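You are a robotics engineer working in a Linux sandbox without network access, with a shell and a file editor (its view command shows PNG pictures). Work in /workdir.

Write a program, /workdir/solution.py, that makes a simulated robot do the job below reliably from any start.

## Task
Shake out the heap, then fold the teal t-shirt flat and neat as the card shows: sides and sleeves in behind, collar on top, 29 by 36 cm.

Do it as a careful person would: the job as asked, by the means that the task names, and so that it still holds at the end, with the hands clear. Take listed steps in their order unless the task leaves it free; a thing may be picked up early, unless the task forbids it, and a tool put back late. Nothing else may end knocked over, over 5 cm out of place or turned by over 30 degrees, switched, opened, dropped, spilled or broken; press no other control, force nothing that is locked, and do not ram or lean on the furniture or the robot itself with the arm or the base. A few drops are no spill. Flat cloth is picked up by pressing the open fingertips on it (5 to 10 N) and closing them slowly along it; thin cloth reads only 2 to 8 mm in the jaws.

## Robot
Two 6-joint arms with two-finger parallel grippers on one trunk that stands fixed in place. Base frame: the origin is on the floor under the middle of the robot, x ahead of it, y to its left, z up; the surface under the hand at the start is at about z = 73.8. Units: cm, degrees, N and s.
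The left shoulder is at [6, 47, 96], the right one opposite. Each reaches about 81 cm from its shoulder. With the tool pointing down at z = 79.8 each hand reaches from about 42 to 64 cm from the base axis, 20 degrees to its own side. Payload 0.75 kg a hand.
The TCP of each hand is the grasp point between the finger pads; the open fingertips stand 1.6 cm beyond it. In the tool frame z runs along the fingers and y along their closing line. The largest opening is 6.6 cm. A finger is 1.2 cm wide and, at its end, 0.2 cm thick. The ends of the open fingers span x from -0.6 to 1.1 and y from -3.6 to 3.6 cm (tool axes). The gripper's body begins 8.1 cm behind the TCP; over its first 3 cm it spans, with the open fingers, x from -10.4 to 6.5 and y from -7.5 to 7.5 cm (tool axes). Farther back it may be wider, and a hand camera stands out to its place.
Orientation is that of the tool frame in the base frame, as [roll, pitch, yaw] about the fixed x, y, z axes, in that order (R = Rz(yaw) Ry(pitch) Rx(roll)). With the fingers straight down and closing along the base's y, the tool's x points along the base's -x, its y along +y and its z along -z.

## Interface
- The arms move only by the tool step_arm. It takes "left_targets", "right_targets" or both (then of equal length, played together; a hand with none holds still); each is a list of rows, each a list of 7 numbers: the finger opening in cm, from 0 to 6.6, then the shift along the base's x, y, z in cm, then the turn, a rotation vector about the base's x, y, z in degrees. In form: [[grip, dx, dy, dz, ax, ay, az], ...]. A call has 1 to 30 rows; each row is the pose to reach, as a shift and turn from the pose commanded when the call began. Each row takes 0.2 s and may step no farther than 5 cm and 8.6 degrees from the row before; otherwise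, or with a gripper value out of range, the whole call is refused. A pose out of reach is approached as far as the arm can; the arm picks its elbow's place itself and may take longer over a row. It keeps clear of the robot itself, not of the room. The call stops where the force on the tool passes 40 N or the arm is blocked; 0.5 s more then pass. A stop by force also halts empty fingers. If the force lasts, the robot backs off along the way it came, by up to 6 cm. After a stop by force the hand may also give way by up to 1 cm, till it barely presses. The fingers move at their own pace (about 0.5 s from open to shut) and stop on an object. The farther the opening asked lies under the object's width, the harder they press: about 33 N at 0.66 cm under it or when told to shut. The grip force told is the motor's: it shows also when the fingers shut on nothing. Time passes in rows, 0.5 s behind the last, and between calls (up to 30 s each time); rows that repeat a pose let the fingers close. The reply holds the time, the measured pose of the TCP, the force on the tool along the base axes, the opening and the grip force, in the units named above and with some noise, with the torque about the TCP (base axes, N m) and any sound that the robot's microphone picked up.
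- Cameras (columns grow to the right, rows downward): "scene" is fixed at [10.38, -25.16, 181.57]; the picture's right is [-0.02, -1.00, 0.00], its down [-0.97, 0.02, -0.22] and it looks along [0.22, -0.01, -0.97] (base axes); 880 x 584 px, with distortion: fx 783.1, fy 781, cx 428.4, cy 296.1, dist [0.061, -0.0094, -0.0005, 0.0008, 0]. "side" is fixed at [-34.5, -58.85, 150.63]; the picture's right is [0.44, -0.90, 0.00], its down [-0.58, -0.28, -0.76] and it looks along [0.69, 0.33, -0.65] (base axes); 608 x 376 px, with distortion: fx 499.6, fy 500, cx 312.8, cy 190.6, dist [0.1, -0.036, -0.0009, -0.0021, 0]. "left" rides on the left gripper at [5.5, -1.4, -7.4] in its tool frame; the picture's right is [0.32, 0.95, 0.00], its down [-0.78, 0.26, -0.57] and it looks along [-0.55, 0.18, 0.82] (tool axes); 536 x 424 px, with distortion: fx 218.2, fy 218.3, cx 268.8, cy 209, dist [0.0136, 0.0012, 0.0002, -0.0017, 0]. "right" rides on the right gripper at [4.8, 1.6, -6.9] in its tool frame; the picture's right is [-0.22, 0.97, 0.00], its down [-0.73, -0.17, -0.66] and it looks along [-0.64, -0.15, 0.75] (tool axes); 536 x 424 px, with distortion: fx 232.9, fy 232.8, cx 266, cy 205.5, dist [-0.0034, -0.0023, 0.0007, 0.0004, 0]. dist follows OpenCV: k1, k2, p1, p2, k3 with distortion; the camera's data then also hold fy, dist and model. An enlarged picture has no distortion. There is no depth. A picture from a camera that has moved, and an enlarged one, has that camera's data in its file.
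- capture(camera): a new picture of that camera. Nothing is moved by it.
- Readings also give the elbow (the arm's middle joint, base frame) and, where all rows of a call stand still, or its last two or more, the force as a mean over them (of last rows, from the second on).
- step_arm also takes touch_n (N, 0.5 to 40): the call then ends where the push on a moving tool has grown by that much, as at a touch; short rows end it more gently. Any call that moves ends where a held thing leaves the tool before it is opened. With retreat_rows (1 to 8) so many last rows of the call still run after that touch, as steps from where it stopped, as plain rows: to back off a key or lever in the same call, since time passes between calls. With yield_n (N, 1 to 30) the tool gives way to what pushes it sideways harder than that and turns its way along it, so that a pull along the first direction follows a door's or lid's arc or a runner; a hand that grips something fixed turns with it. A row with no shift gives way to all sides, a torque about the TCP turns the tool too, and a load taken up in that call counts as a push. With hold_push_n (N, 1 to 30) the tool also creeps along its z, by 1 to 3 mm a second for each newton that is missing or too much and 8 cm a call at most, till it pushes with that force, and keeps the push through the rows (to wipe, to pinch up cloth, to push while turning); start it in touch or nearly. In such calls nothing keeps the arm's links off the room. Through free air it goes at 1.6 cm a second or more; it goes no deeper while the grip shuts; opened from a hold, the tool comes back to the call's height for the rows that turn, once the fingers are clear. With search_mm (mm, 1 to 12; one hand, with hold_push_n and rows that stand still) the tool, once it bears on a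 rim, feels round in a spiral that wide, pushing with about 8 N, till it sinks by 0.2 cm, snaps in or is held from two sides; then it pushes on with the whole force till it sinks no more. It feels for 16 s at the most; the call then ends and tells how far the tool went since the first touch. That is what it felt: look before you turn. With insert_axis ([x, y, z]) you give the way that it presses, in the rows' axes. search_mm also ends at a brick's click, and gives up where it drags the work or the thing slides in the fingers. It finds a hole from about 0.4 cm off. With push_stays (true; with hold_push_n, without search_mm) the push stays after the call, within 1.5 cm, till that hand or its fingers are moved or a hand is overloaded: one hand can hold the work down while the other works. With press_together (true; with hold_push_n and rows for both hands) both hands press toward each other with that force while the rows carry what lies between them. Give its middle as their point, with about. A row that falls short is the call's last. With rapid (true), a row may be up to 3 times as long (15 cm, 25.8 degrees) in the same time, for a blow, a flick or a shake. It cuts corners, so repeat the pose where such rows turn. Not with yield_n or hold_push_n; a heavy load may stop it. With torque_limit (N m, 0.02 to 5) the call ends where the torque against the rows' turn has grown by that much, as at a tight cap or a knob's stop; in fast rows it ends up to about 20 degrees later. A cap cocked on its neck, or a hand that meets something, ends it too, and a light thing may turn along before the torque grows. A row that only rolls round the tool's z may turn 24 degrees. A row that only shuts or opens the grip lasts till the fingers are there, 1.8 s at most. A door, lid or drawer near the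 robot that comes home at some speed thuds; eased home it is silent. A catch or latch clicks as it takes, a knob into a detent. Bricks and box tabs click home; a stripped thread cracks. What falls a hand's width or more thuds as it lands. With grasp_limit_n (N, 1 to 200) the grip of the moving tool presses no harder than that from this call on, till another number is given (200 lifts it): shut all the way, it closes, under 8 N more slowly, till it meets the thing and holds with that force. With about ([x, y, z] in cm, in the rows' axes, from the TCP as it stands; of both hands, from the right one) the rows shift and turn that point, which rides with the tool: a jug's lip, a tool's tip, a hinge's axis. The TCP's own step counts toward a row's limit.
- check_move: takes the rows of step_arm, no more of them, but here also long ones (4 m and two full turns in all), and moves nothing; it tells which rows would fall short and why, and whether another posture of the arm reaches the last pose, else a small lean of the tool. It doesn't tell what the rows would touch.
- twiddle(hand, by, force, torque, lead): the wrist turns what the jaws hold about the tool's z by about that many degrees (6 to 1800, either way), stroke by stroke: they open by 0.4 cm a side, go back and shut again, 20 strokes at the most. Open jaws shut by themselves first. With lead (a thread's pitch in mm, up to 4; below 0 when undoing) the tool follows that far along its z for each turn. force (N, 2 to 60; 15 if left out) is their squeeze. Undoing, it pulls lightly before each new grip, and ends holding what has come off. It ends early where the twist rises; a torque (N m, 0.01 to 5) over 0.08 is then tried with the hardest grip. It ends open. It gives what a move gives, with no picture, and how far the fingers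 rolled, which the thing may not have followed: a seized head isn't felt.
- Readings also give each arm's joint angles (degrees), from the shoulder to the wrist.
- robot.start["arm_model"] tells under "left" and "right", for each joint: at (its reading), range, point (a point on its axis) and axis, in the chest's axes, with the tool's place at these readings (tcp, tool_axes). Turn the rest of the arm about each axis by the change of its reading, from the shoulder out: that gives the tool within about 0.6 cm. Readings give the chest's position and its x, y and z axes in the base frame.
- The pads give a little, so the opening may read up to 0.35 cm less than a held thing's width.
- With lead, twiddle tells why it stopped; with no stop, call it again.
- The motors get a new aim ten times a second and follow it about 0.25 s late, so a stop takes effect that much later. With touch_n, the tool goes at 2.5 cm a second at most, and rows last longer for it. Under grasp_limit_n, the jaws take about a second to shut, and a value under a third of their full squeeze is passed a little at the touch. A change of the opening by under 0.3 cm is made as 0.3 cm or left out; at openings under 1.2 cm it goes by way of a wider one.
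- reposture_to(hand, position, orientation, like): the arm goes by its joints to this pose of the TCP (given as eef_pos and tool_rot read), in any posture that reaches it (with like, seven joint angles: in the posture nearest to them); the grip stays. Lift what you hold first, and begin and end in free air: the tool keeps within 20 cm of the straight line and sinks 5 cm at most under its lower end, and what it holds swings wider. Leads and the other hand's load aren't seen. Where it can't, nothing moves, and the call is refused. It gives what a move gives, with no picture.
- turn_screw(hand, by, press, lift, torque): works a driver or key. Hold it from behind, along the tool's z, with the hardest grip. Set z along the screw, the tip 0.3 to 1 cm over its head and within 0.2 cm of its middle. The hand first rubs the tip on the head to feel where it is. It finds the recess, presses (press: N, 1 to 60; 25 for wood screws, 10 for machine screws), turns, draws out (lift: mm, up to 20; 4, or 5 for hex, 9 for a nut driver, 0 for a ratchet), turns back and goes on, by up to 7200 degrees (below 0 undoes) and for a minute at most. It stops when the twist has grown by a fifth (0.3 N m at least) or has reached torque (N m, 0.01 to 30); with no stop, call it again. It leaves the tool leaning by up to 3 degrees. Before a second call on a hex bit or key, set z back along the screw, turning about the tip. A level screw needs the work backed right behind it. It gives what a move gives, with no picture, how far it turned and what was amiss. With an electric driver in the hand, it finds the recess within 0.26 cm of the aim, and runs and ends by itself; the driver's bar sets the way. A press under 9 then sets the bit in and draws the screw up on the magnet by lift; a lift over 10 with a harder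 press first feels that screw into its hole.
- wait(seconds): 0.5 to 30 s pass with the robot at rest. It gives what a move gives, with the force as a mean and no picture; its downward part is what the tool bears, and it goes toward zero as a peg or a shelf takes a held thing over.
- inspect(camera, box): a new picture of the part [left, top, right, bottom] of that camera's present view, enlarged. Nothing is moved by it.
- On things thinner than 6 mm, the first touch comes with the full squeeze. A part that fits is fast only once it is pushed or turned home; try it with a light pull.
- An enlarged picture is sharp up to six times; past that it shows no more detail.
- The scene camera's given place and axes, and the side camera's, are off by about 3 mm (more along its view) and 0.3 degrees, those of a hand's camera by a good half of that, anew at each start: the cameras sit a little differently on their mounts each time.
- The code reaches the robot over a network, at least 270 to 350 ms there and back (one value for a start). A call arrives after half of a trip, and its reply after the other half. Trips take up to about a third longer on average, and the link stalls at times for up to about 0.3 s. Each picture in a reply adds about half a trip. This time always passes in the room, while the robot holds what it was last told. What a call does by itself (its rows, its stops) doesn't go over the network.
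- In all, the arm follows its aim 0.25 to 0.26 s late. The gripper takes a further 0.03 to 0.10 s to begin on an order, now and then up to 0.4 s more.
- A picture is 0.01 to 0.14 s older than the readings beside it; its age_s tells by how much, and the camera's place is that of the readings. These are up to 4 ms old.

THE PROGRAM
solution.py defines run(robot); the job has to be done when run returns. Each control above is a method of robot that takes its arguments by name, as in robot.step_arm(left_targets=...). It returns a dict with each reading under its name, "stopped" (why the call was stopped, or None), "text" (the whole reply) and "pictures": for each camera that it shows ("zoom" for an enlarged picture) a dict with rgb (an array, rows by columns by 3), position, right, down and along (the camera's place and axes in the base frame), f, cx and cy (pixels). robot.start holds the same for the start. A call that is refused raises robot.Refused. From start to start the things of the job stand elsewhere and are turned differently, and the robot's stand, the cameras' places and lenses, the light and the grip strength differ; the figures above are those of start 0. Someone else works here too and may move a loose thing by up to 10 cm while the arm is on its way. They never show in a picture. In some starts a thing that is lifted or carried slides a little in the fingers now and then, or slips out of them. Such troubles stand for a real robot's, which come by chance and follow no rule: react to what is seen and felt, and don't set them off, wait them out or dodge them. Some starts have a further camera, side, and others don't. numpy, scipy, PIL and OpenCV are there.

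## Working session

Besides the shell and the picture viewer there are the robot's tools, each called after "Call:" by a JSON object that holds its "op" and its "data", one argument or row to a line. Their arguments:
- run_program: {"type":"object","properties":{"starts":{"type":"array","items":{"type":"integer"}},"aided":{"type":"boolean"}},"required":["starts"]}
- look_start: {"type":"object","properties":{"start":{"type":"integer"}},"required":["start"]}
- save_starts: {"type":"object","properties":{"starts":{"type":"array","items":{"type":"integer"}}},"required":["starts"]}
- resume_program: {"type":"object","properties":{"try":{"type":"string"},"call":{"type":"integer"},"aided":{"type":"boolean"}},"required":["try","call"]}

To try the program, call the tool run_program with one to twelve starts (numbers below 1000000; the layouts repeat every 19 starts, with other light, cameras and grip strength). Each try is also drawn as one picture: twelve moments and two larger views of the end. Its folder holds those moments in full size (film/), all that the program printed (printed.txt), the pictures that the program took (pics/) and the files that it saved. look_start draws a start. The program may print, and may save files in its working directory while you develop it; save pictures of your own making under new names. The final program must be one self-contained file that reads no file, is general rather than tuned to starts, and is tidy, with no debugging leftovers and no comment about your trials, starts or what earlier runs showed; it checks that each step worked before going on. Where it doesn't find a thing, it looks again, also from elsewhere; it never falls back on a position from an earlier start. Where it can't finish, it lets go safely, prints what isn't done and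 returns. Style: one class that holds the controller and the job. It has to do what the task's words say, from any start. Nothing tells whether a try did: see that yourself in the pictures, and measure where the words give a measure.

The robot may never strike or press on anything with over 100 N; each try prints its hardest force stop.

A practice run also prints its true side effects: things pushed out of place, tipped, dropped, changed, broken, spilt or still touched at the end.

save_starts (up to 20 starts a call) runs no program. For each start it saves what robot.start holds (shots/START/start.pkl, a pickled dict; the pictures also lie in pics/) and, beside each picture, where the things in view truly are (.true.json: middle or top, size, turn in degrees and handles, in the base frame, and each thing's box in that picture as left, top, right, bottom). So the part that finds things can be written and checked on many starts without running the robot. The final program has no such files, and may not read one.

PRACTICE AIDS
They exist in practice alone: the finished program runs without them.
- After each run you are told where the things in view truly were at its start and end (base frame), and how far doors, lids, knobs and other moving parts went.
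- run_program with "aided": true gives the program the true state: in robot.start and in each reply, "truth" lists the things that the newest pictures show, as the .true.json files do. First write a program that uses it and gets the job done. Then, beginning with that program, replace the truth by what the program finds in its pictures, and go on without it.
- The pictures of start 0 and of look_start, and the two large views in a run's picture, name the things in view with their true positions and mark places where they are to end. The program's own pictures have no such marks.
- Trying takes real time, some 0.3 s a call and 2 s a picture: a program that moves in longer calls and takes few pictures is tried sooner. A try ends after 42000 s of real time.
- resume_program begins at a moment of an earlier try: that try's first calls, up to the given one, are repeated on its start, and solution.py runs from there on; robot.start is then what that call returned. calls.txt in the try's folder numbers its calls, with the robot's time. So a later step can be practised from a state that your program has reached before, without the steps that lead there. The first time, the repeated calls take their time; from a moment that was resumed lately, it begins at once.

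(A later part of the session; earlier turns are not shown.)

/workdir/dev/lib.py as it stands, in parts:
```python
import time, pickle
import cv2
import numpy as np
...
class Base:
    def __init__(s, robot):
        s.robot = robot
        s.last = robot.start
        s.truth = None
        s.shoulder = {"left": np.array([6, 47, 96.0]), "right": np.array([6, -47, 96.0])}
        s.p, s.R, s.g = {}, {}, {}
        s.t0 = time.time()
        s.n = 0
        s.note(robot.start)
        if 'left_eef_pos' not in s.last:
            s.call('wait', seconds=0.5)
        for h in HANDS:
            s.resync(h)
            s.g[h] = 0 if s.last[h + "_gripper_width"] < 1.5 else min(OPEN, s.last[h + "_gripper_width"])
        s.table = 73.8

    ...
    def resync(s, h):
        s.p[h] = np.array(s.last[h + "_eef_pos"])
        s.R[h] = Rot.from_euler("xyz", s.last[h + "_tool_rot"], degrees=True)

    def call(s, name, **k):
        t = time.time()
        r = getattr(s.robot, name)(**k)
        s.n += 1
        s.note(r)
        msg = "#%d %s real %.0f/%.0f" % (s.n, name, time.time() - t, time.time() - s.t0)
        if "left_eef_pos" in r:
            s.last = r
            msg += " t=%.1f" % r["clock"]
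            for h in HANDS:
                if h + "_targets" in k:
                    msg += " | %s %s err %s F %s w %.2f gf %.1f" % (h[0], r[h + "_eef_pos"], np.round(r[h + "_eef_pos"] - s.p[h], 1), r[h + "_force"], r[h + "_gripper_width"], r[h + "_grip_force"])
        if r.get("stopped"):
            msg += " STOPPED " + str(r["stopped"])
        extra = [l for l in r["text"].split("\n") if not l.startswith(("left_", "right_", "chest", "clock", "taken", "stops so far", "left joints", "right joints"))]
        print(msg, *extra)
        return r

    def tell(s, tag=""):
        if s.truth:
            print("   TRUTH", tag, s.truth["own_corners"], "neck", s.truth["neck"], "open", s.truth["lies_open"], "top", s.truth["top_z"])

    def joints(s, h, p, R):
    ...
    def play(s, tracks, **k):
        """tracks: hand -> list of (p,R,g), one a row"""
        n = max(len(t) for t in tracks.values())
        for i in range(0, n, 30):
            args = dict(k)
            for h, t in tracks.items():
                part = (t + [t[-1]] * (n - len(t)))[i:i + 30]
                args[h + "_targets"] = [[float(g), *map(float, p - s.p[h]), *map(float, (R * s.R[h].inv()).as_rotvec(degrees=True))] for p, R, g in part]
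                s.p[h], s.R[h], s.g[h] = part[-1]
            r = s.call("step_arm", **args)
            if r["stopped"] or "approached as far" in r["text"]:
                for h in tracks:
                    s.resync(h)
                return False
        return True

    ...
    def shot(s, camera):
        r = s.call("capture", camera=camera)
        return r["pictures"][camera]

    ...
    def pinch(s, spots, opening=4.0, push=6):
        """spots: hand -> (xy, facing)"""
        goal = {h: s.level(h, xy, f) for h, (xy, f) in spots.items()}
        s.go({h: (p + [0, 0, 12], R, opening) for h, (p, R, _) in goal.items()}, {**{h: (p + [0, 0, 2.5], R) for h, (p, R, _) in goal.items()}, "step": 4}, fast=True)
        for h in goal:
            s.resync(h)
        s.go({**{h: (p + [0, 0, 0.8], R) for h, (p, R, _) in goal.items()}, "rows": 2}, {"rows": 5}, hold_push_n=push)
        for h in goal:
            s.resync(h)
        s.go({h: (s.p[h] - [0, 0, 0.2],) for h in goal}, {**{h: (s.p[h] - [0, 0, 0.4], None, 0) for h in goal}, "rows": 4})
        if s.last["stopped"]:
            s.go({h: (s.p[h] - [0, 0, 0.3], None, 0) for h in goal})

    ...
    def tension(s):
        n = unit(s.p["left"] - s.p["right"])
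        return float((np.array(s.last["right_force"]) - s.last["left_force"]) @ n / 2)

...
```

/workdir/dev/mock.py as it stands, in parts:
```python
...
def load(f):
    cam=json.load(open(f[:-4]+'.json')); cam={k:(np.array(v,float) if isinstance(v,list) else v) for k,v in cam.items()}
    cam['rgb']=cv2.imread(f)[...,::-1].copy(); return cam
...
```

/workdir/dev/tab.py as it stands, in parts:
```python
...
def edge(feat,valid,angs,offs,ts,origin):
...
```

View /workdir/view/a.png

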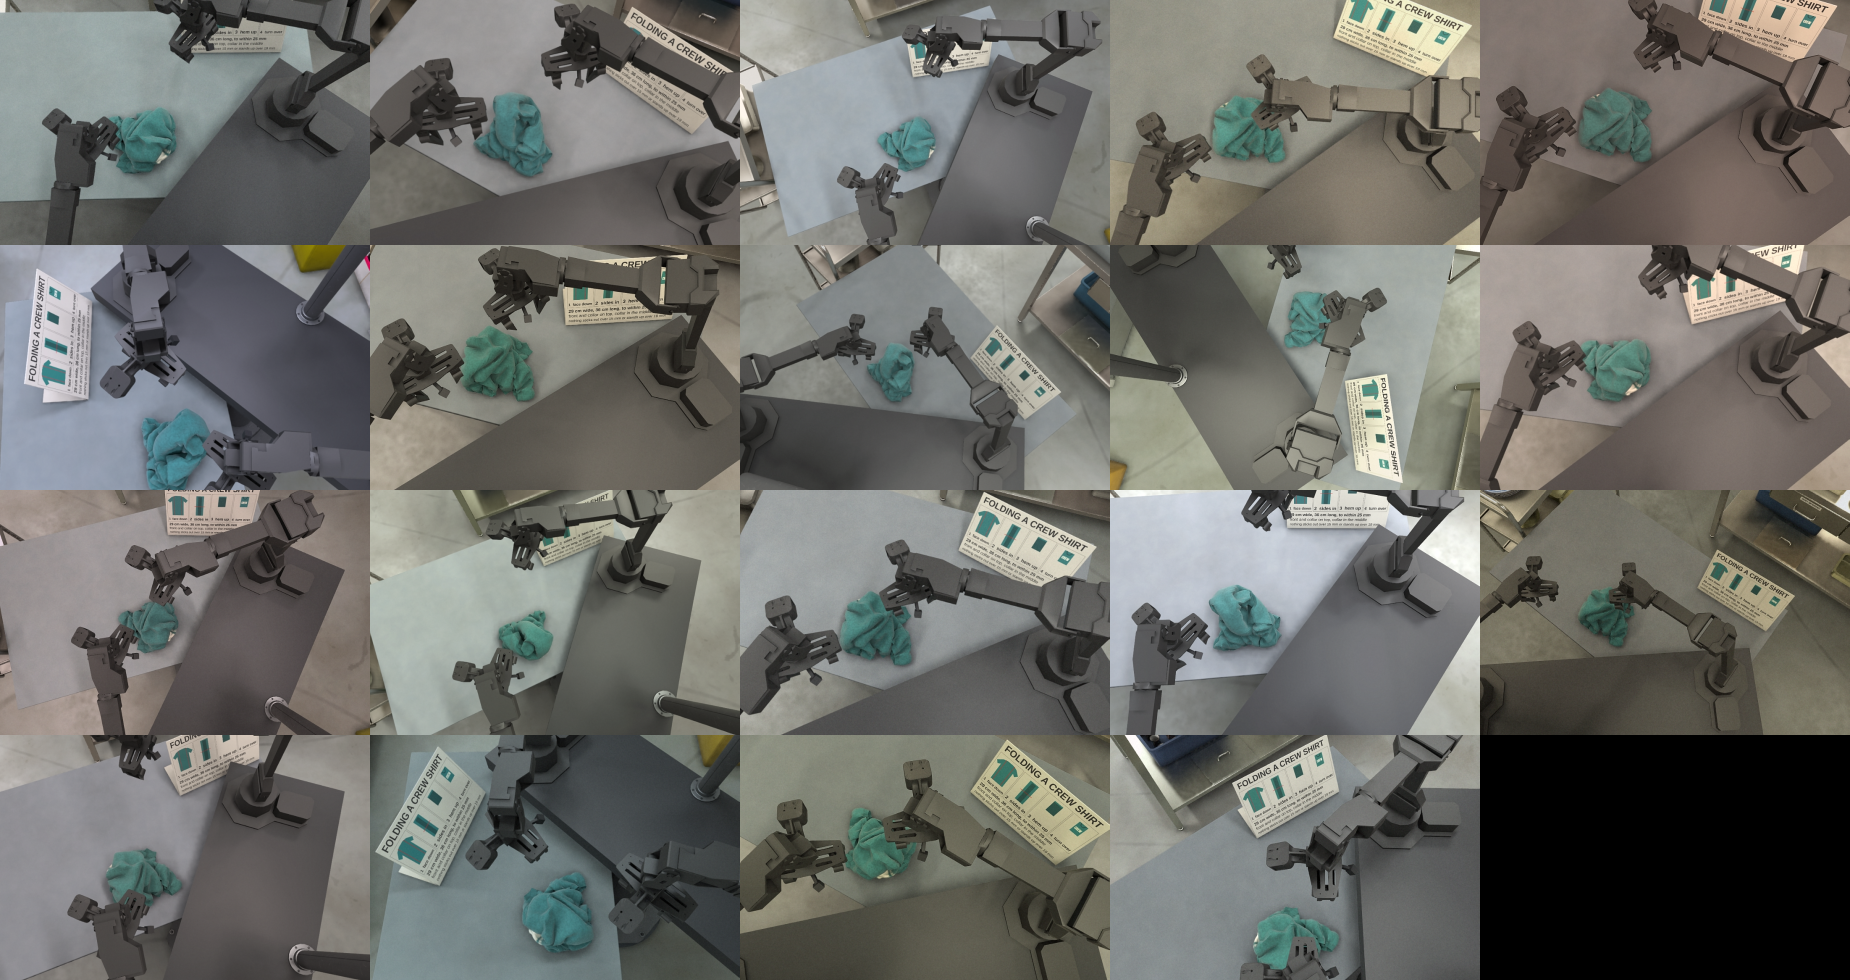

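```bash
mkdir -p /workdir/src; cd /workdir/src; cat > a_head.py <<'EOF'
"""Shakes out a heaped t-shirt and folds it to 29 by 36 cm, front and collar on top.

Lengths are in cm, angles in degrees, places in the robot's base frame. A point of the shirt is
(b, a): b across from its centre line, a up from its hem.
"""
import cv2
import numpy as np
from scipy import ndimage, optimize
from scipy.spatial.transform import Rotation

HANDS = ("left", "right")
OTHER = {"left": "right", "right": "left"}
SIDE = {"left": 1, "right": -1}
OPEN = 6.6
FINGERTIP = 1.6
UPPER_ARM, HAND_LENGTH = 30.3, 20.0
TABLE_REACH = 71.0
PLATE_FRONT = 18.0
UP = np.array([0.0, 0.0, 1.0])
FINGERS_DOWN = Rotation.from_euler("xyz", [180, 0, 180], degrees=True)

WIDTH, LENGTH, TOLERANCE = 29.0, 36.0, 2.5
HEM_CORNER, SLEEVE_TIP, SHOULDER, COLLAR = (23.75, 0.0), (35.5, 49.0), (17.5, 62.5), (7.5, 68.0)
HALF_PATTERN = np.array([HEM_CORNER, (23.75, 40.5), (26, 39), SLEEVE_TIP, (24, 58), SHOULDER, COLLAR])
PATTERN = np.vstack([HALF_PATTERN, [(0, 66.5)], HALF_PATTERN[::-1] * [-1, 1]])

CARD_WIDTH, CARD_DEPTH, CARD_HEIGHT = 36.0, 10.5, 19.6

# The table is mapped from above: rows run toward the robot, columns to its right.
MAP_CORNER, MAP_SCALE, MAP_SHAPE = np.array([105.0, 60.0]), 4, (400, 520)
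GRID = MAP_CORNER - np.moveaxis(np.indices(MAP_SHAPE), 0, -1) / MAP_SCALE


class Setback(Exception):
    """A step did not work; the job has to go back to an earlier one."""


def norm(v):
    return np.linalg.norm(v, axis=-1)


def unit(v):
    return np.asarray(v, float) / max(norm(v), 1e-9)


def heading(v):
    return float(np.degrees(np.arctan2(v[1], v[0])))


def along(angle):
    return np.stack([np.cos(np.radians(angle)), np.sin(np.radians(angle))], -1)


def wrap(angle, period=360.0):
    return (angle + period / 2) % period - period / 2


def at_height(xy, z):
    xy = np.asarray(xy, float)[..., :2]
    return np.concatenate([xy, np.zeros_like(xy[..., :1]) + np.asarray(z)[..., None]], -1)


def attitude(azimuth, tilt=0.0, spin=0.0):
    """Fingers leaning by tilt toward azimuth, and spun about their own axis."""
    return Rotation.from_euler("ZYZ", [azimuth, -tilt, spin], degrees=True) * FINGERS_DOWN


def disc(radius):
    size = 2 * round(radius * MAP_SCALE) + 1
    return cv2.getStructuringElement(cv2.MORPH_ELLIPSE, (size, size))


def largest(mask):
    count, labels, stats, _ = cv2.connectedComponentsWithStats(mask.astype(np.uint8))
    return labels == 1 + np.argmax(stats[1:, 4]) if count > 1 else np.zeros(mask.shape, bool)


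def sample(image, pixels):
    """An image's values at (column, row) places."""
    pixels = np.asarray(pixels, float)
    values = ndimage.map_coordinates(image, pixels.reshape(-1, 2).T[::-1], np.float32, order=1, mode="nearest")
    return values.reshape(pixels.shape[:-1]).astype(float)


def lookup(table_map, xy):
    return sample(table_map, ((MAP_CORNER - xy) * MAP_SCALE)[..., ::-1])


def project(camera, points):
    """Pixels of points in a picture, and whether they fall inside it."""
    offset = points - camera["position"]
    depth = offset @ camera["along"]
    x, y = (np.clip(offset @ camera[axis] / np.maximum(depth, 1e-3), -1.7, 1.7) for axis in ("right", "down"))
    r2 = x * x + y * y
    k1, k2, p1, p2, k3 = np.zeros(5) if camera.get("dist") is None else camera["dist"]
    radial = 1 + r2 * (k1 + r2 * (k2 + r2 * k3))
    column = camera["cx"] + camera["f"] * (x * radial + 2 * p1 * x * y + p2 * (r2 + 2 * x * x))
    row = camera["cy"] + (camera.get("fy") or camera["f"]) * (y * radial + p1 * (r2 + 2 * y * y) + 2 * p2 * x * y)
    rows, columns = camera["rgb"].shape[:2]
    inside = (depth > 1) & (1 + 3 * k1 * r2 + 5 * k2 * r2 ** 2 > 0.2)
    inside &= (column > 1) & (column < columns - 2) & (row > 1) & (row < rows - 2)
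    return np.stack([column, row], -1), inside


def tints(rgb):
    """How red and how blue each pixel is against its green."""
    logs = np.log(cv2.GaussianBlur(rgb.astype(np.float32), (0, 0), 0.8) + 4)
    return logs[..., 0] - logs[..., 1], logs[..., 2] - logs[..., 1]


def shortfall(margin, wanted, weight=1.0):
    return weight * np.maximum(wanted - margin, 0) ** 2


class ShirtFolder:
    def __init__(self, robot):
        self.robot = robot
        self.reading = robot.start
        self.shoulder = {hand: np.array([6.0, 47.0 * SIDE[hand], 96.0]) for hand in HANDS}
        self.aim, self.turn, self.grip = {}, {}, {hand: OPEN for hand in HANDS}
        self.adopt_pose(HANDS)
        self.table, self.touches = 73.8, []
        self.grey = {}
        self.camera_skew = {hand: np.zeros(3) for hand in HANDS}
        self.edge = self.card = None
        self.on_table = self.off_card = self.access = None

EOF
cat > b_motion.py <<'EOF'
    # ---------------------------------------------------------------- moving the arms

    def call(self, control, **arguments):
        reply = getattr(self.robot, control)(**arguments)
        if "left_eef_pos" in reply:
            self.reading = reply
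        return reply

    def measured_pose(self, hand):
        return (np.array(self.reading[hand + "_eef_pos"], float),
                Rotation.from_euler("xyz", self.reading[hand + "_tool_rot"], degrees=True))

    def adopt_pose(self, hands):
        for hand in hands:
            self.aim[hand], self.turn[hand] = self.measured_pose(hand)

    def azimuth(self, hand, place):
        return heading(np.asarray(place)[:2] - self.shoulder[hand][:2])

    def facing(self, hand, place, turn):
        """The way that a hand would face if its fingers were brought upright."""
        azimuth = self.azimuth(hand, place)
        fingers = turn.apply(UP)
        tilt = np.degrees(np.arctan2(fingers[:2] @ along(azimuth), -fingers[2]))
        closing = (attitude(azimuth, tilt).inv() * turn).apply([0, 1.0, 0])
        return azimuth + np.degrees(np.arctan2(-closing[0], closing[1]))

    def reaches(self, hand, place, fingers):
        """Whether the arm holds its TCP at a place with the fingers along each of these directions."""
        wrist = place - HAND_LENGTH * fingers - self.shoulder[hand]
        out = np.maximum(norm(wrist[:, :2]), 1e-6)
        bend = np.arccos(np.minimum(norm(wrist) / (2 * UPPER_ARM), 1))
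        slope = np.arctan2(out, wrist[:, 2])
        forearm = at_height(wrist[:, :2] * (np.sin(slope + bend) / out)[:, None], np.cos(slope + bend))
        wrist_bend = np.degrees(np.arccos(np.clip((forearm * fingers).sum(1), -1, 1)))
        return (np.degrees(bend) > 13) & (np.degrees(slope - bend) < 79) & (wrist_bend > 17) & (wrist_bend < 120)

    def tilts(self, hand, place, toward=None):
        """The tilts of the fingers with which a place is reached."""
        tilts = np.arange(0, np.clip(43 + 4 * (place[2] - self.table - 3), 43, 134))
        way = along(self.azimuth(hand, place) if toward is None else toward)
        fingers = at_height(np.sin(np.radians(tilts))[:, None] * way, -np.cos(np.radians(tilts)))
        tilts = tilts[self.reaches(hand, place, fingers)]
        return tilts[tilts - np.arange(len(tilts)) == tilts[0]] if len(tilts) else tilts

    def track(self, hand, legs, counts):
        """One hand's rows along the legs. Where a leg names no rotation, the fingers hang as upright as they can."""
        places, facings = [self.aim[hand]], [self.facing(hand, self.aim[hand], self.turn[hand])]
        grips, fixed = [self.grip[hand]], {0: self.turn[hand]}
        for leg, count in zip(legs, counts):
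            place, turn, grip = (*leg.get(hand, (places[-1], fixed.get(len(places) - 1))), None, None)[:3]
            if isinstance(turn, Rotation):
                fixed[len(places) - 1 + count], turn = turn, self.facing(hand, place, turn)
            places += list(np.linspace(places[-1], place, count + 1)[1:])
            facings += list(np.linspace(facings[-1], facings[-1] if turn is None else turn, count + 1)[1:])
            grip = grips[-1] if grip is None else grip
            grips += list(np.linspace(grips[-1] if min(grip, grips[-1]) > 0 else grip, grip, count + 1)[1:])
        spans = []
        for row in range(len(places)):
            place = places[row]
            for _ in range(60):
                tilts = self.tilts(hand, place)
                if len(tilts):
                    break
                place = place + 0.5 * unit((self.shoulder[hand] - place) * [1, 1, place[2] > self.shoulder[hand][2]])
            spans.append(tilts[[0, -1]] if len(tilts) else (0, 0))
            if row not in fixed:
                places[row] = place
        least, most = np.transpose(spans)
        rows = np.arange(len(places))
        tilts = np.minimum((least - 6.0 * abs(rows[:, None] - rows)).max(1), most)
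        azimuths = [self.azimuth(hand, place) for place in places]
        turns = [attitude(azimuth, tilt, facing - azimuth) for azimuth, tilt, facing in zip(azimuths, tilts, facings)]
        track, first = [], 0
        for count in counts:
            last = first + count
            start, end = (fixed.get(row, turns[row]) for row in (first, last))
            direct = first in fixed and last in fixed and (end * start.inv()).magnitude() < 0.5
            extra = [(start * turns[first].inv()).as_rotvec(), (end * turns[last].inv()).as_rotvec()]
            for row in range(first + 1, last + 1):
                share = (row - first) / count
                if direct:
                    turn = Rotation.from_rotvec(share * (end * start.inv()).as_rotvec()) * start
                else:
                    turn = Rotation.from_rotvec(extra[0] + share * (extra[1] - extra[0])) * turns[row]
                track.append((places[row], turn, grips[row]))
            first = last
        return track

    def move(self, *legs, **options):
        """Moves through legs. A leg gives hands their (place, facing or rotation, grip), and may set
        the length of a row ("step") or the least number of rows ("rows")."""
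        hands = [hand for hand in HANDS if any(hand in leg for leg in legs)]
        now = {hand: (self.aim[hand], self.facing(hand, self.aim[hand], self.turn[hand])) for hand in hands}
        counts = []
        for leg in legs:
            count = leg.get("rows", 1)
            for hand in set(hands) & set(leg):
                place, turn = (*leg[hand], None)[:2]
                facing = self.facing(hand, place, turn) if isinstance(turn, Rotation) else turn
                facing = now[hand][1] if facing is None else facing
                count = max(count, norm(place - now[hand][0]) / leg.get("step", 8), abs(facing - now[hand][1]) / 14)
                now[hand] = place, facing
            counts.append(int(np.ceil(count)))
        tracks = {hand: self.track(hand, legs, counts) for hand in hands}
        options.setdefault("rapid", "hold_push_n" not in options)
        longest, widest = (14, 20) if options["rapid"] else (4.5, 8)
        rows, before = [], {hand: (self.aim[hand], self.turn[hand]) for hand in hands}
        for row in range(sum(counts)):
            after = {hand: tracks[hand][row] for hand in hands}
            shift = {hand: after[hand][0] - before[hand][0] for hand in hands}
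            swing = {hand: (after[hand][1] * before[hand][1].inv()).as_rotvec() for hand in hands}
            parts = 1 + int(max(max(norm(shift[hand]) / longest, np.degrees(norm(swing[hand])) / widest) for hand in hands))
            for share in np.arange(1, parts + 1) / parts:
                rows.append({hand: (before[hand][0] + share * shift[hand],
                                    Rotation.from_rotvec(share * swing[hand]) * before[hand][1],
                                    after[hand][2]) for hand in hands})
            before = after
        self.play(rows, options)

    def play(self, rows, options):
        """Sends rows to the robot, and goes on behind any row that falls short."""
        while rows:
            part = rows[:30]
            targets = {hand + "_targets": [[float(np.clip(grip, 0, OPEN)), *map(float, place - self.aim[hand]),
                                            *map(float, (turn * self.turn[hand].inv()).as_rotvec(degrees=True))]
                                           for place, turn, grip in (row[hand] for row in part)] for hand in part[0]}
            reply = self.call("step_arm", **targets, **options)
            short = dict(re.findall(r"(left|right) hand out of reach, approached as far as the arm can: rows? (\d+)", reply["text"]))
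            ended = re.findall(r"row (\d+)", reply["stopped"] or "") or list(short.values()) or [len(part)]
            done = int(np.clip(max(map(int, ended)), 1, len(part)))
            for hand, pose in part[done - 1].items():
                self.aim[hand], self.turn[hand], self.grip[hand] = pose
            if reply["stopped"]:
                self.adopt_pose(part[0])
                raise Setback(reply["stopped"])
            rows = rows[done:]
            if short:
                self.adopt_pose(short)
                if rows:
                    self.move(*({**row, "step": 14} for row in rows[min(2, len(rows) - 1):]), **options)
                return

    def above(self, xy, height):
        return at_height(xy, self.table + height)

    def lookout(self, hand):
        """Where a hand is out of the way and its camera sees the table."""
        return self.above([48, 48 * SIDE[hand] - 4], 44), attitude(-80 * SIDE[hand], 22), OPEN

    def withdraw(self, hands=HANDS):
        inward = {hand: self.aim[hand] + 0.05 * (self.shoulder[hand] - self.aim[hand]) for hand in hands}
        return ({hand: (at_height(inward[hand], max(self.aim[hand][2], self.table + 28)),) for hand in hands},
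                {**{hand: self.lookout(hand) for hand in hands}, "step": 10})

    def pair(self, centre, way, span, height, **leg):
        """A leg with the hands span apart across the direction way, facing one another."""
        across = along(way + 90) * span / 2
        return {hand: (self.above(centre + SIDE[hand] * across, height), way - 90 * SIDE[hand]) for hand in HANDS} | leg

    # ---------------------------------------------------------------- holding cloth

    def fingertips_at(self, hand, xy, facing):
        """The pose with both fingertips on the table at xy, facing as nearly that way as reach allows."""
        azimuth = self.azimuth(hand, xy)
        for toward in np.linspace(facing, azimuth, 11):
            tilts = self.tilts(hand, self.above(xy, 0.3), toward)
            if len(tilts):
                break
        turn = attitude(toward, min(tilts[0] + min(tilts[0], 5), tilts[-1]) if len(tilts) else 42)
        return self.above(xy, 0) - FINGERTIP * turn.apply(UP), turn

    def seat(self, poses, openings, stop=1.2):
        """Sets open fingers down on the table, pressing lightly."""
        def hover(height, **leg):
            return {hand: (place + height * UP, turn, openings[hand]) for hand, (place, turn) in poses.items()} | leg

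        far = max(norm((self.aim[hand] - poses[hand][0])[:2]) for hand in poses) > 8
        approach = [{hand: (place + 24 * UP, self.facing(hand, place, turn), openings[hand])
                     for hand, (place, turn) in poses.items()} | {"step": 10}, hover(8, step=6)] if far else []
        self.move(*approach, hover(stop + 1.5, step=3), hover(stop, step=1))
        for _ in range(4):
            self.adopt_pose(poses)
            before = dict(self.aim)
            self.move({hand: (at_height(place, self.aim[hand][2]), turn) for hand, (place, turn) in poses.items()},
                      {"rows": 7}, hold_push_n=5)
            self.adopt_pose(poses)
            if all(before[hand][2] - self.aim[hand][2] < 2.0 for hand in poses):
                break

    def pinch(self, spots, opening=4.0, thick=False):
        """Pinches up cloth with one hand or both; spots gives each its (xy, facing)."""
        poses = {hand: self.fingertips_at(hand, *spot) for hand, spot in spots.items()}
        self.seat(poses, dict.fromkeys(spots, opening), 5.0 if thick else 1.2 if self.touches else 2.0)
        if not thick:
            self.touches += [(self.aim[hand] + FINGERTIP * self.turn[hand].apply(UP))[2] - 0.25 for hand in spots]
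            self.table = float(np.median(self.touches))
        self.shut({hand: -0.3 * UP for hand in spots}, 6)

    def shut(self, shifts, rows):
        """Closes seated fingers slowly, while each hand goes on by its shift."""
        goals = {hand: self.aim[hand] + shift for hand, shift in shifts.items()}
        self.move({hand: (goals[hand], self.turn[hand], 1.5) for hand in goals} | {"rows": rows},
                  {hand: (goals[hand] - 0.1 * UP, self.turn[hand], 0) for hand in goals},
                  {hand: (goals[hand] + 0.3 * UP, self.turn[hand]) for hand in goals} | {"rows": 4}, rapid=False)

    def holds(self, hand):
        return self.grip[hand] == 0 and self.reading[hand + "_gripper_width"] > 0.06

    def check_hold(self, hands=HANDS):
        for hand in hands:
            if not self.holds(hand):
                raise Setback(f"the {hand} hand has no cloth in it")

    def span(self):
        return norm((self.aim["left"] - self.aim["right"])[:2])

    def tension(self):
        line = unit(self.aim["left"] - self.aim["right"])
        return (np.array(self.reading["right_force"]) - self.reading["left_force"]) @ line / 2

    def let_go(self, out=2.0):
        """Opens both hands, slips them off the cloth outward and takes them to their lookouts."""
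        line = unit((self.aim["left"] - self.aim["right"]) * [1, 1, 0])
        self.move({hand: (self.aim[hand] + 0.3 * SIDE[hand] * line, self.turn[hand], 3.5) for hand in HANDS} | {"rows": 3},
                  {hand: (self.aim[hand] + out * SIDE[hand] * line + 3 * UP,) for hand in HANDS} | {"step": 2},
                  *self.withdraw())

EOF
sed -i 's/^import cv2/import re\n\nimport cv2/' a_head.py
cat > c_vision.py <<'EOF'
    # ---------------------------------------------------------------- seeing

    def picture(self, name):
        """A new picture, with how much like the shirt each of its pixels is."""
        camera = dict(self.call("capture", camera=name)["pictures"][name], name=name)
        for key in ("position", "right", "down", "along"):
            camera[key] = np.asarray(camera[key], float)
        red, blue = tints(camera["rgb"])
        if name not in self.grey:
            pixels, inside = project(camera, self.above(GRID[120:320:4, 200:360:4], 0))
            self.grey[name] = [float(np.percentile(sample(tint, pixels[inside]), 60)) for tint in (red, blue)]
        camera["red"], camera["blue"] = red - self.grey[name][0], blue - self.grey[name][1]
        camera["teal"] = np.clip(0.5 - (camera["red"] + 0.24) / 0.1, 0, 1) * (abs(camera["blue"]) < 0.25)
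        return camera

    def view(self, camera, points, skew=None):
        """Pixels of points in a picture, and whether it shows them unhidden by the robot."""
        name = camera["name"]
        if name in HANDS:
            tcp, turn = self.measured_pose(name)
            skew = self.camera_skew[name] if skew is None else skew
            points = tcp + (points - tcp) @ Rotation.from_rotvec(skew, degrees=True).as_matrix()
        pixels, seen = project(camera, points)
        rays = points - camera["position"]
        rays /= norm(rays)[..., None]
        if name in HANDS:
            eye, rays = turn.inv().apply(camera["position"] - tcp), rays @ turn.as_matrix()
            gap = self.reading[name + "_gripper_width"] / 2
            for plane, end in ((2.2, -2.5), (1.2, 2.1), (-0.9, 2.1), (-2.2, -2.5)):
                hit = eye + rays * (plane - eye[0]) / np.minimum(rays[..., :1], -1e-3)
                aside, ahead = abs(hit[..., 1]) - gap, hit[..., 2]
                seen &= ~((ahead < end) & (aside > -0.4) & (aside < 2 - 0.6 * ahead)) & (ahead > -7)
        else:
            for hand in HANDS:
                tcp, turn = self.measured_pose(hand)
                elbow, wrist = np.array(self.reading[hand + "_elbow"]), tcp - HAND_LENGTH * turn.apply(UP)
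                links = [(self.shoulder[hand], elbow, 7), (elbow, wrist, 5.5), (wrist, tcp, 5),
                         (tcp + turn.apply([-5, 0, -10]), tcp + turn.apply([1, 0, -10]), 8.5)]
                for start, end, radius in links:
                    for ball in np.linspace(start, end, 2 + int(norm(end - start) / 6)) - camera["position"]:
                        seen &= ball @ ball - (rays @ ball) ** 2 > radius ** 2
        return pixels, seen

    def align(self, camera, shirt, known):
        """Finds by how much a hand's camera is turned, from the outline that the scene camera knows."""
        near = known & (cv2.dilate(shirt.astype(np.uint8), disc(10)) > 0) & (self.on_table > 1)
        points, wanted = self.above(GRID[::4, ::4][near[::4, ::4]], 0.8), shirt[::4, ::4][near[::4, ::4]]
        skew = self.camera_skew[camera["name"]]
        for blur in (12, 4, 1.5):
            teal = cv2.GaussianBlur(camera["teal"], (0, 0), blur)
            seen = self.view(camera, points, skew)[1]

            def misfit(trial):
                return np.append(sample(teal, self.view(camera, points[seen], trial)[0]) - wanted[seen], 0.3 * trial)

            skew = optimize.least_squares(lambda trial: misfit(trial - 100), skew + 100, diff_step=1e-3, max_nfev=12).x - 100
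        self.camera_skew[camera["name"]] = skew

    def survey(self, hands=HANDS, height=0.6):
        """Maps the shirt with the scene camera, and with the hands' cameras where that one sees nothing."""
        points = self.above(GRID, height)
        shirt, known = np.zeros(MAP_SHAPE, bool), np.zeros(MAP_SHAPE, bool)
        self.colours, steepest = np.zeros((*MAP_SHAPE, 3), np.uint8), np.zeros(MAP_SHAPE)
        for name in ("scene", *hands):
            camera = self.picture(name)
            if name in HANDS and shirt.sum() > 600 * MAP_SCALE ** 2:
                self.align(camera, shirt, steepest > 1)
            pixels, seen = self.view(camera, points)
            rays = camera["position"] - points
            steep = seen * (rays[..., 2] / norm(rays) + (name == "scene")) * (GRID[..., 0] > PLATE_FRONT + 3)
            better = steep > np.maximum(steepest, 0.45)
            shirt[better] = sample(camera["teal"], pixels[better]) > 0.5
            self.colours[better] = cv2.remap(camera["rgb"], pixels.astype(np.float32), None, cv2.INTER_LINEAR)[better]
            steepest[better], known = steep[better], known | better
        whole = cv2.morphologyEx((shirt & (self.off_card > -1)).astype(np.uint8), cv2.MORPH_CLOSE, disc(1.0))
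        self.shirt, self.known = ndimage.binary_fill_holes(largest(whole)), known
        self.bare = self.shirt & known & ~shirt

    def find_edge(self, cameras):
        """Finds the table's left edge, as (heading, offset), where the bluish top meets the floor."""
        headings, offsets, lengths = np.arange(25, 66, 1.0), np.arange(-15, 15, 0.5), np.arange(3, 60, 1.0)
        right = along(headings - 90)[:, None, None]
        line = [PLATE_FRONT, 0] + offsets[:, None, None] * right + lengths[:, None] * along(headings)[:, None, None]
        best = 0
        for camera in cameras:
            cool = cv2.GaussianBlur(camera["blue"] - camera["red"] / 2, (0, 0), 1)
            cloth = cv2.dilate(camera["teal"], np.ones((7, 7)))
            (inner, seen), (outer, also) = (self.view(camera, self.above(line + aside * right, 0)) for aside in (1, -1))
            seen &= also & (sample(cloth, inner) + sample(cloth, outer) < 0.2)
            score = (np.clip(sample(cool, inner) - sample(cool, outer), -0.05, 0.05) * seen).sum(2) / 0.05
            score = ndimage.uniform_filter1d(score, 3, axis=1) * (1 if camera["name"] == "scene" else 0.5)
            if score.max() > max(best, 8):
                turn, shift = np.unravel_index(score.argmax(), score.shape)
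                best, self.edge = score.max(), (headings[turn], offsets[shift])

    def find_card(self, camera):
        """Finds the card as (far end of its foot, heading of its foot), by its cream colour against the table."""
        warm = cv2.GaussianBlur(camera["red"] / 2 - camera["blue"], (0, 0), 1.5)
        cream = cv2.morphologyEx((warm > 0.06).astype(np.float32), cv2.MORPH_CLOSE, np.ones((5, 5))) - 0.5
        back, rise = (a.ravel() for a in np.meshgrid(np.arange(-3.5, CARD_WIDTH, 2.0), np.arange(-0.17, 1, 0.08)))
        sign = np.where((back > 0) & (rise > 0), 1, -1)

        def score(trials):
            foot, way = trials[:, None, :2], trials[:, None, 2]
            xy = foot - back[:, None] * along(way) + (rise * CARD_DEPTH)[:, None] * along(way - 90)
            pixels, seen = project(camera, self.above(xy, rise * CARD_HEIGHT))
            return (sample(cream, pixels) * sign * seen).sum(1)

        best = np.array([48.0, -40.0, 45.0])
        for steps, reach in (((2.5, 2.5, 5), 9), ((0.6, 0.6, 1.2), 5)):
            trials = best + (np.indices([2 * reach + 1] * 3).reshape(3, -1).T - reach) * steps
            scores = score(trials)
            best = trials[scores.argmax()]
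        if scores.max() > 15:
            self.card = best

    def map_table(self):
        """Maps how far each place is inside the table's edge, off the card, and within each hand's access."""
        self.on_table = (GRID - [PLATE_FRONT, 0]) @ along(self.edge[0] - 90) - self.edge[1]
        foot, axes = self.card[:2], np.array([-along(self.card[2]), along(self.card[2] - 90)])
        outside = abs((GRID - foot) @ axes.T - [CARD_WIDTH / 2, 7]) - [CARD_WIDTH / 2, 7]
        self.off_card = norm(np.maximum(outside, 0)) + np.minimum(outside.max(-1), 0)

        def off_board(xy, height):
            local, slope = at_height((xy - foot) @ axes.T, height), np.array([0, CARD_DEPTH, CARD_HEIGHT])
            nearest = np.clip(local @ slope / (slope @ slope), 0, 1)[..., None] * slope
            nearest[..., 0] = np.clip(local[..., 0], 0, CARD_WIDTH)
            return norm(local - nearest)

        self.access = {}
        for hand in HANDS:
            offset = GRID - self.shoulder[hand][:2]
            out = np.maximum(norm(offset), 1)
            tilt = np.radians(np.clip((out - 52) * 2.1, 0, 42))
            margins = [TABLE_REACH - out, out - 28, self.on_table - 2, GRID[..., 0] - PLATE_FRONT - 5]
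            for up_hand, up_arm, radius in ((0, 0, 4), (12, 0, 9), (21, 0, 5), (21, 7, 3)):
                xy = GRID - offset * ((up_hand * np.sin(tilt) + up_arm) / out)[..., None]
                margins.append(off_board(xy, up_hand * np.cos(tilt) + 0.45 * up_arm) - radius)
            self.access[hand] = np.min(margins, 0)

    def find_room(self):
        """Finds the table's edge and the card, from other places if need be."""
        for shift in (0, 8, -8):
            place, turn, grip = self.lookout("left")
            self.move(self.withdraw()[0], {"left": (place - [abs(shift), shift, 0], turn, grip),
                                           "right": (self.above([12 + shift, -18], 40), 80.0), "step": 10})
            scene = self.picture("scene")
            self.find_card(scene)
            self.find_edge([scene, self.picture("left")])
            if self.edge is not None and self.card is not None:
                self.map_table()
                self.move(self.withdraw()[1])
                return
        raise Setback("the table's edge or the card was not found")

    def best_place(self, ways, cost):
        """The centre and direction that suit a lay best. The cost is given a function that turns
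        (ahead, left) offsets into places, for all candidates at once."""
        x, y, way = np.meshgrid(np.arange(28, 80, 1.0), np.arange(-25, 20, 1.0), np.asarray(ways, float), indexing="ij")
        centre, ahead, left = np.stack([x, y], -1), along(way), along(way + 90)
        costs = cost(lambda forth, aside: centre + forth * ahead + aside * left)
        best = np.unravel_index(costs.argmin(), costs.shape)
        return centre[best], way[best]

EOF
cat > d_unfold.py <<'EOF'
    # ---------------------------------------------------------------- shaking out

    def find_shirt(self):
        for _ in range(3):
            self.survey()
            if self.shirt.sum() > 100 * MAP_SCALE ** 2:
                return
        raise Setback("the shirt was not found")

    def take_heap(self):
        """Takes the shirt by its thickest part, and tells with which hand."""
        depth = ndimage.distance_transform_edt(self.shirt) / MAP_SCALE
        worth = {hand: np.minimum(depth, 2 * self.access[hand]) for hand in HANDS}
        hand = max(HANDS, key=lambda hand: worth[hand].max() - SIDE[hand])
        xy = GRID[np.unravel_index(worth[hand].argmax(), MAP_SHAPE)]
        self.pinch({hand: (xy, self.azimuth(hand, xy))}, 5.0, thick=True)
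        return hand

    def dangle(self, hand):
        """Shakes the shirt from one hand, high up, and tells how far down it hangs."""
        other, xy = OTHER[hand], np.array([36.0, -4.0 + 2 * SIDE[hand]])
        top = self.above(xy, 88)
        while not len(self.tilts(hand, top)):
            top = top - UP
        facing, toward = self.azimuth(hand, xy), self.azimuth(other, xy)
        watch = self.above(self.shoulder[other][:2] + 27 * along(toward), 38), attitude(toward, 55), OPEN
        self.move({hand: (at_height(self.aim[hand], max(self.aim[hand][2], self.table + 14)),), "step": 5})
        self.check_hold([hand])
        self.move({other: (self.aim[other] + UP, None, OPEN), "rows": 2},
                  {hand: (self.above(xy, 45), facing), other: (at_height(self.aim[other], self.table + 50),)},
                  {hand: (top,), other: watch, "step": 10},
                  *[{hand: (top - dip * UP,), "step": 13} for dip in (12, 0, 12, 0)], {"rows": 3})
        self.check_hold([hand])
        camera = self.picture(other)
        aside, drop = np.meshgrid(np.arange(-20, 20, 0.5), np.arange(20, 100, 0.5))
        pixels, seen = project(camera, at_height(xy + aside[..., None] * along(toward + 90), top[2] - drop))
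        cloth = largest(seen & (sample(camera["teal"], pixels) > 0.5))
        if not cloth.any():
            raise Setback("no shirt hangs from the hand")
        return float(drop[cloth].max())

    def take_lowest(self, hand, length):
        """Trails the dangling shirt's lowest tip onto the table and pinches it with the other hand."""
        other, start = OTHER[hand], self.aim[hand][:2]
        end = start + 32 * along(5 + 40 * SIDE[hand])
        height = min(length + 3, self.aim[hand][2] - self.table)
        self.move({hand: (self.above(start, height),)},
                  {hand: (self.above(end, max(min(length, height) - 30, 10)),), other: self.lookout(other), "step": 6})
        self.survey(hands=())
        points = GRID[self.shirt & (self.access[other] > -2)]
        if not len(points):
            raise Setback("the shirt's tip was not found")
        tip = points[np.argmax(points @ (start - end))]
        xy = tip + 2.0 * unit(points[norm(points - tip) < 5].mean(0) - tip)
        self.pinch({other: (xy, self.azimuth(other, xy))})

    def hold_far_ends(self):
        """Passes the shirt from hand to hand by its lowest tip, till the hands hold two far ends of it."""
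        holding = [hand for hand in HANDS if self.holds(hand)]
        hand = holding[0] if holding else self.take_heap()
        for turn in range(4):
            length = self.dangle(hand)
            self.take_lowest(hand, length)
            hand = OTHER[hand]
            if length > 68 and (turn or holding):
                break
        return length

    def hang_out(self, slack, depth):
        """Lifts the shirt between both hands, draws it taut and shakes it. Tells the hands' span."""
        centre, height = np.array([50.0, -3.0]), depth + 6
        self.move({hand: (at_height(self.aim[hand], max(self.aim[hand][2], self.table + 22)),) for hand in HANDS} | {"step": 6})
        self.check_hold()
        span = slack
        self.move(self.pair(centre, 0, min(span, self.span() + 15), height - 10), self.pair(centre, 0, span, height, step=5))
        while self.tension() < 4 and span < min(1.45 * slack, 95):
            span += 3
            self.move(self.pair(centre, 0, span, height))
        span -= 2
        self.move(*[self.pair(centre, 0, span, height + rise, step=11) for rise in (6, -4, 6, -4, 2)])
        self.check_hold()
        return span

    def lay_away(self, centre, way, span, depth, rest):
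        """Lays the hanging shirt down away from the robot, so that the held line ends at centre."""
        def leg(back, height, width=span, **more):
            return self.pair(centre - back * along(way), way, width, height, **more)

        self.move(leg(depth + 2, depth + 3), {"rows": 2}, leg(depth - 4, depth - 2, step=3),
                  leg(6, 9, step=4.5), leg(1, 3.5, (span + 2 * rest) / 3, step=3), leg(0, 2.4, rest, step=1.5))
        self.check_hold()
        self.let_go()

    def spread(self, slack):
        """Lays the shirt flat from any two held points."""
        span = self.hang_out(slack, 50)
        half = span / 2.2

        def cost(place):
            return (sum(shortfall(lookup(self.access[hand], place(0, SIDE[hand] * half)), 2, 4) for hand in HANDS)
                    + sum(shortfall(lookup(self.on_table, place(*spot)), 3, 0.3) for spot in ((-42, 14), (-20, half - 8)))
                    + sum(shortfall(lookup(self.off_card, place(*spot)), 5, 0.6) for spot in ((-42, -16), (-20, 5 - half)))
                    + shortfall(place(-45, 0)[..., 0], 30, 0.3))

        self.lay_away(*self.best_place(range(-10, 31, 2), cost), span, 48, 2 * half)
        self.find_shirt()

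EOF
cat > z_tail.py <<'EOF'
    def work(self):
        self.find_room()
        self.find_shirt()
        self.spread(min(self.hold_far_ends(), 80) - 10)


def run(robot):
    ShirtFolder(robot).work()
EOF
cat > devwrap.py <<'EOF'


import time as _time, pickle as _pickle


def to_px(xy):
    return tuple(int(round(v)) for v in ((MAP_CORNER - np.asarray(xy)[:2]) * MAP_SCALE)[::-1])


class Dev(ShirtFolder):
    KEEP = ("table", "touches", "grey", "camera_skew", "edge", "card")

    def __init__(s, robot):
        s.n, s.t0, s.truth, s.robot, s.im = 0, _time.time(), None, robot, None
        s.note(robot.start)
        if "left_eef_pos" not in robot.start:
            robot.start.update(robot.wait(seconds=0.5)); s.n += 1
        super().__init__(robot)

    def restore(s, st):
        s.n += st.pop("n")
        s.__dict__.update(st); s.card = np.array(s.card); s.camera_skew = {h: np.array(v) for h, v in s.camera_skew.items()}
        s.map_table()
        for h in HANDS:
            w = s.reading[h + "_gripper_width"]; s.grip[h] = 0 if w < 1.3 else min(OPEN, w)

    def state(s):
        plain = lambda v: {k: plain(x) for k, x in v.items()} if isinstance(v, dict) else None if v is None else np.round(v, 3).tolist()
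        print("STATE", {"n": s.n, **{k: plain(getattr(s, k)) for k in s.KEEP}})

    def note(s, r):
        for t in r.get("truth") or []:
            if "shirt" in t["name"]:
                s.truth = t

    def call(s, name, **k):
        t = _time.time()
        r = super().call(name, **k)
        s.n += 1
        s.note(r)
        msg = "#%d %s %.0f/%.0f" % (s.n, k.get("camera", name), _time.time() - t, _time.time() - s.t0)
        if "left_eef_pos" in r:
            msg += " t=%.1f" % r["clock"]
            for h in HANDS:
                if h + "_targets" in k:
                    f = lambda v: " ".join("%.1f" % x for x in v)
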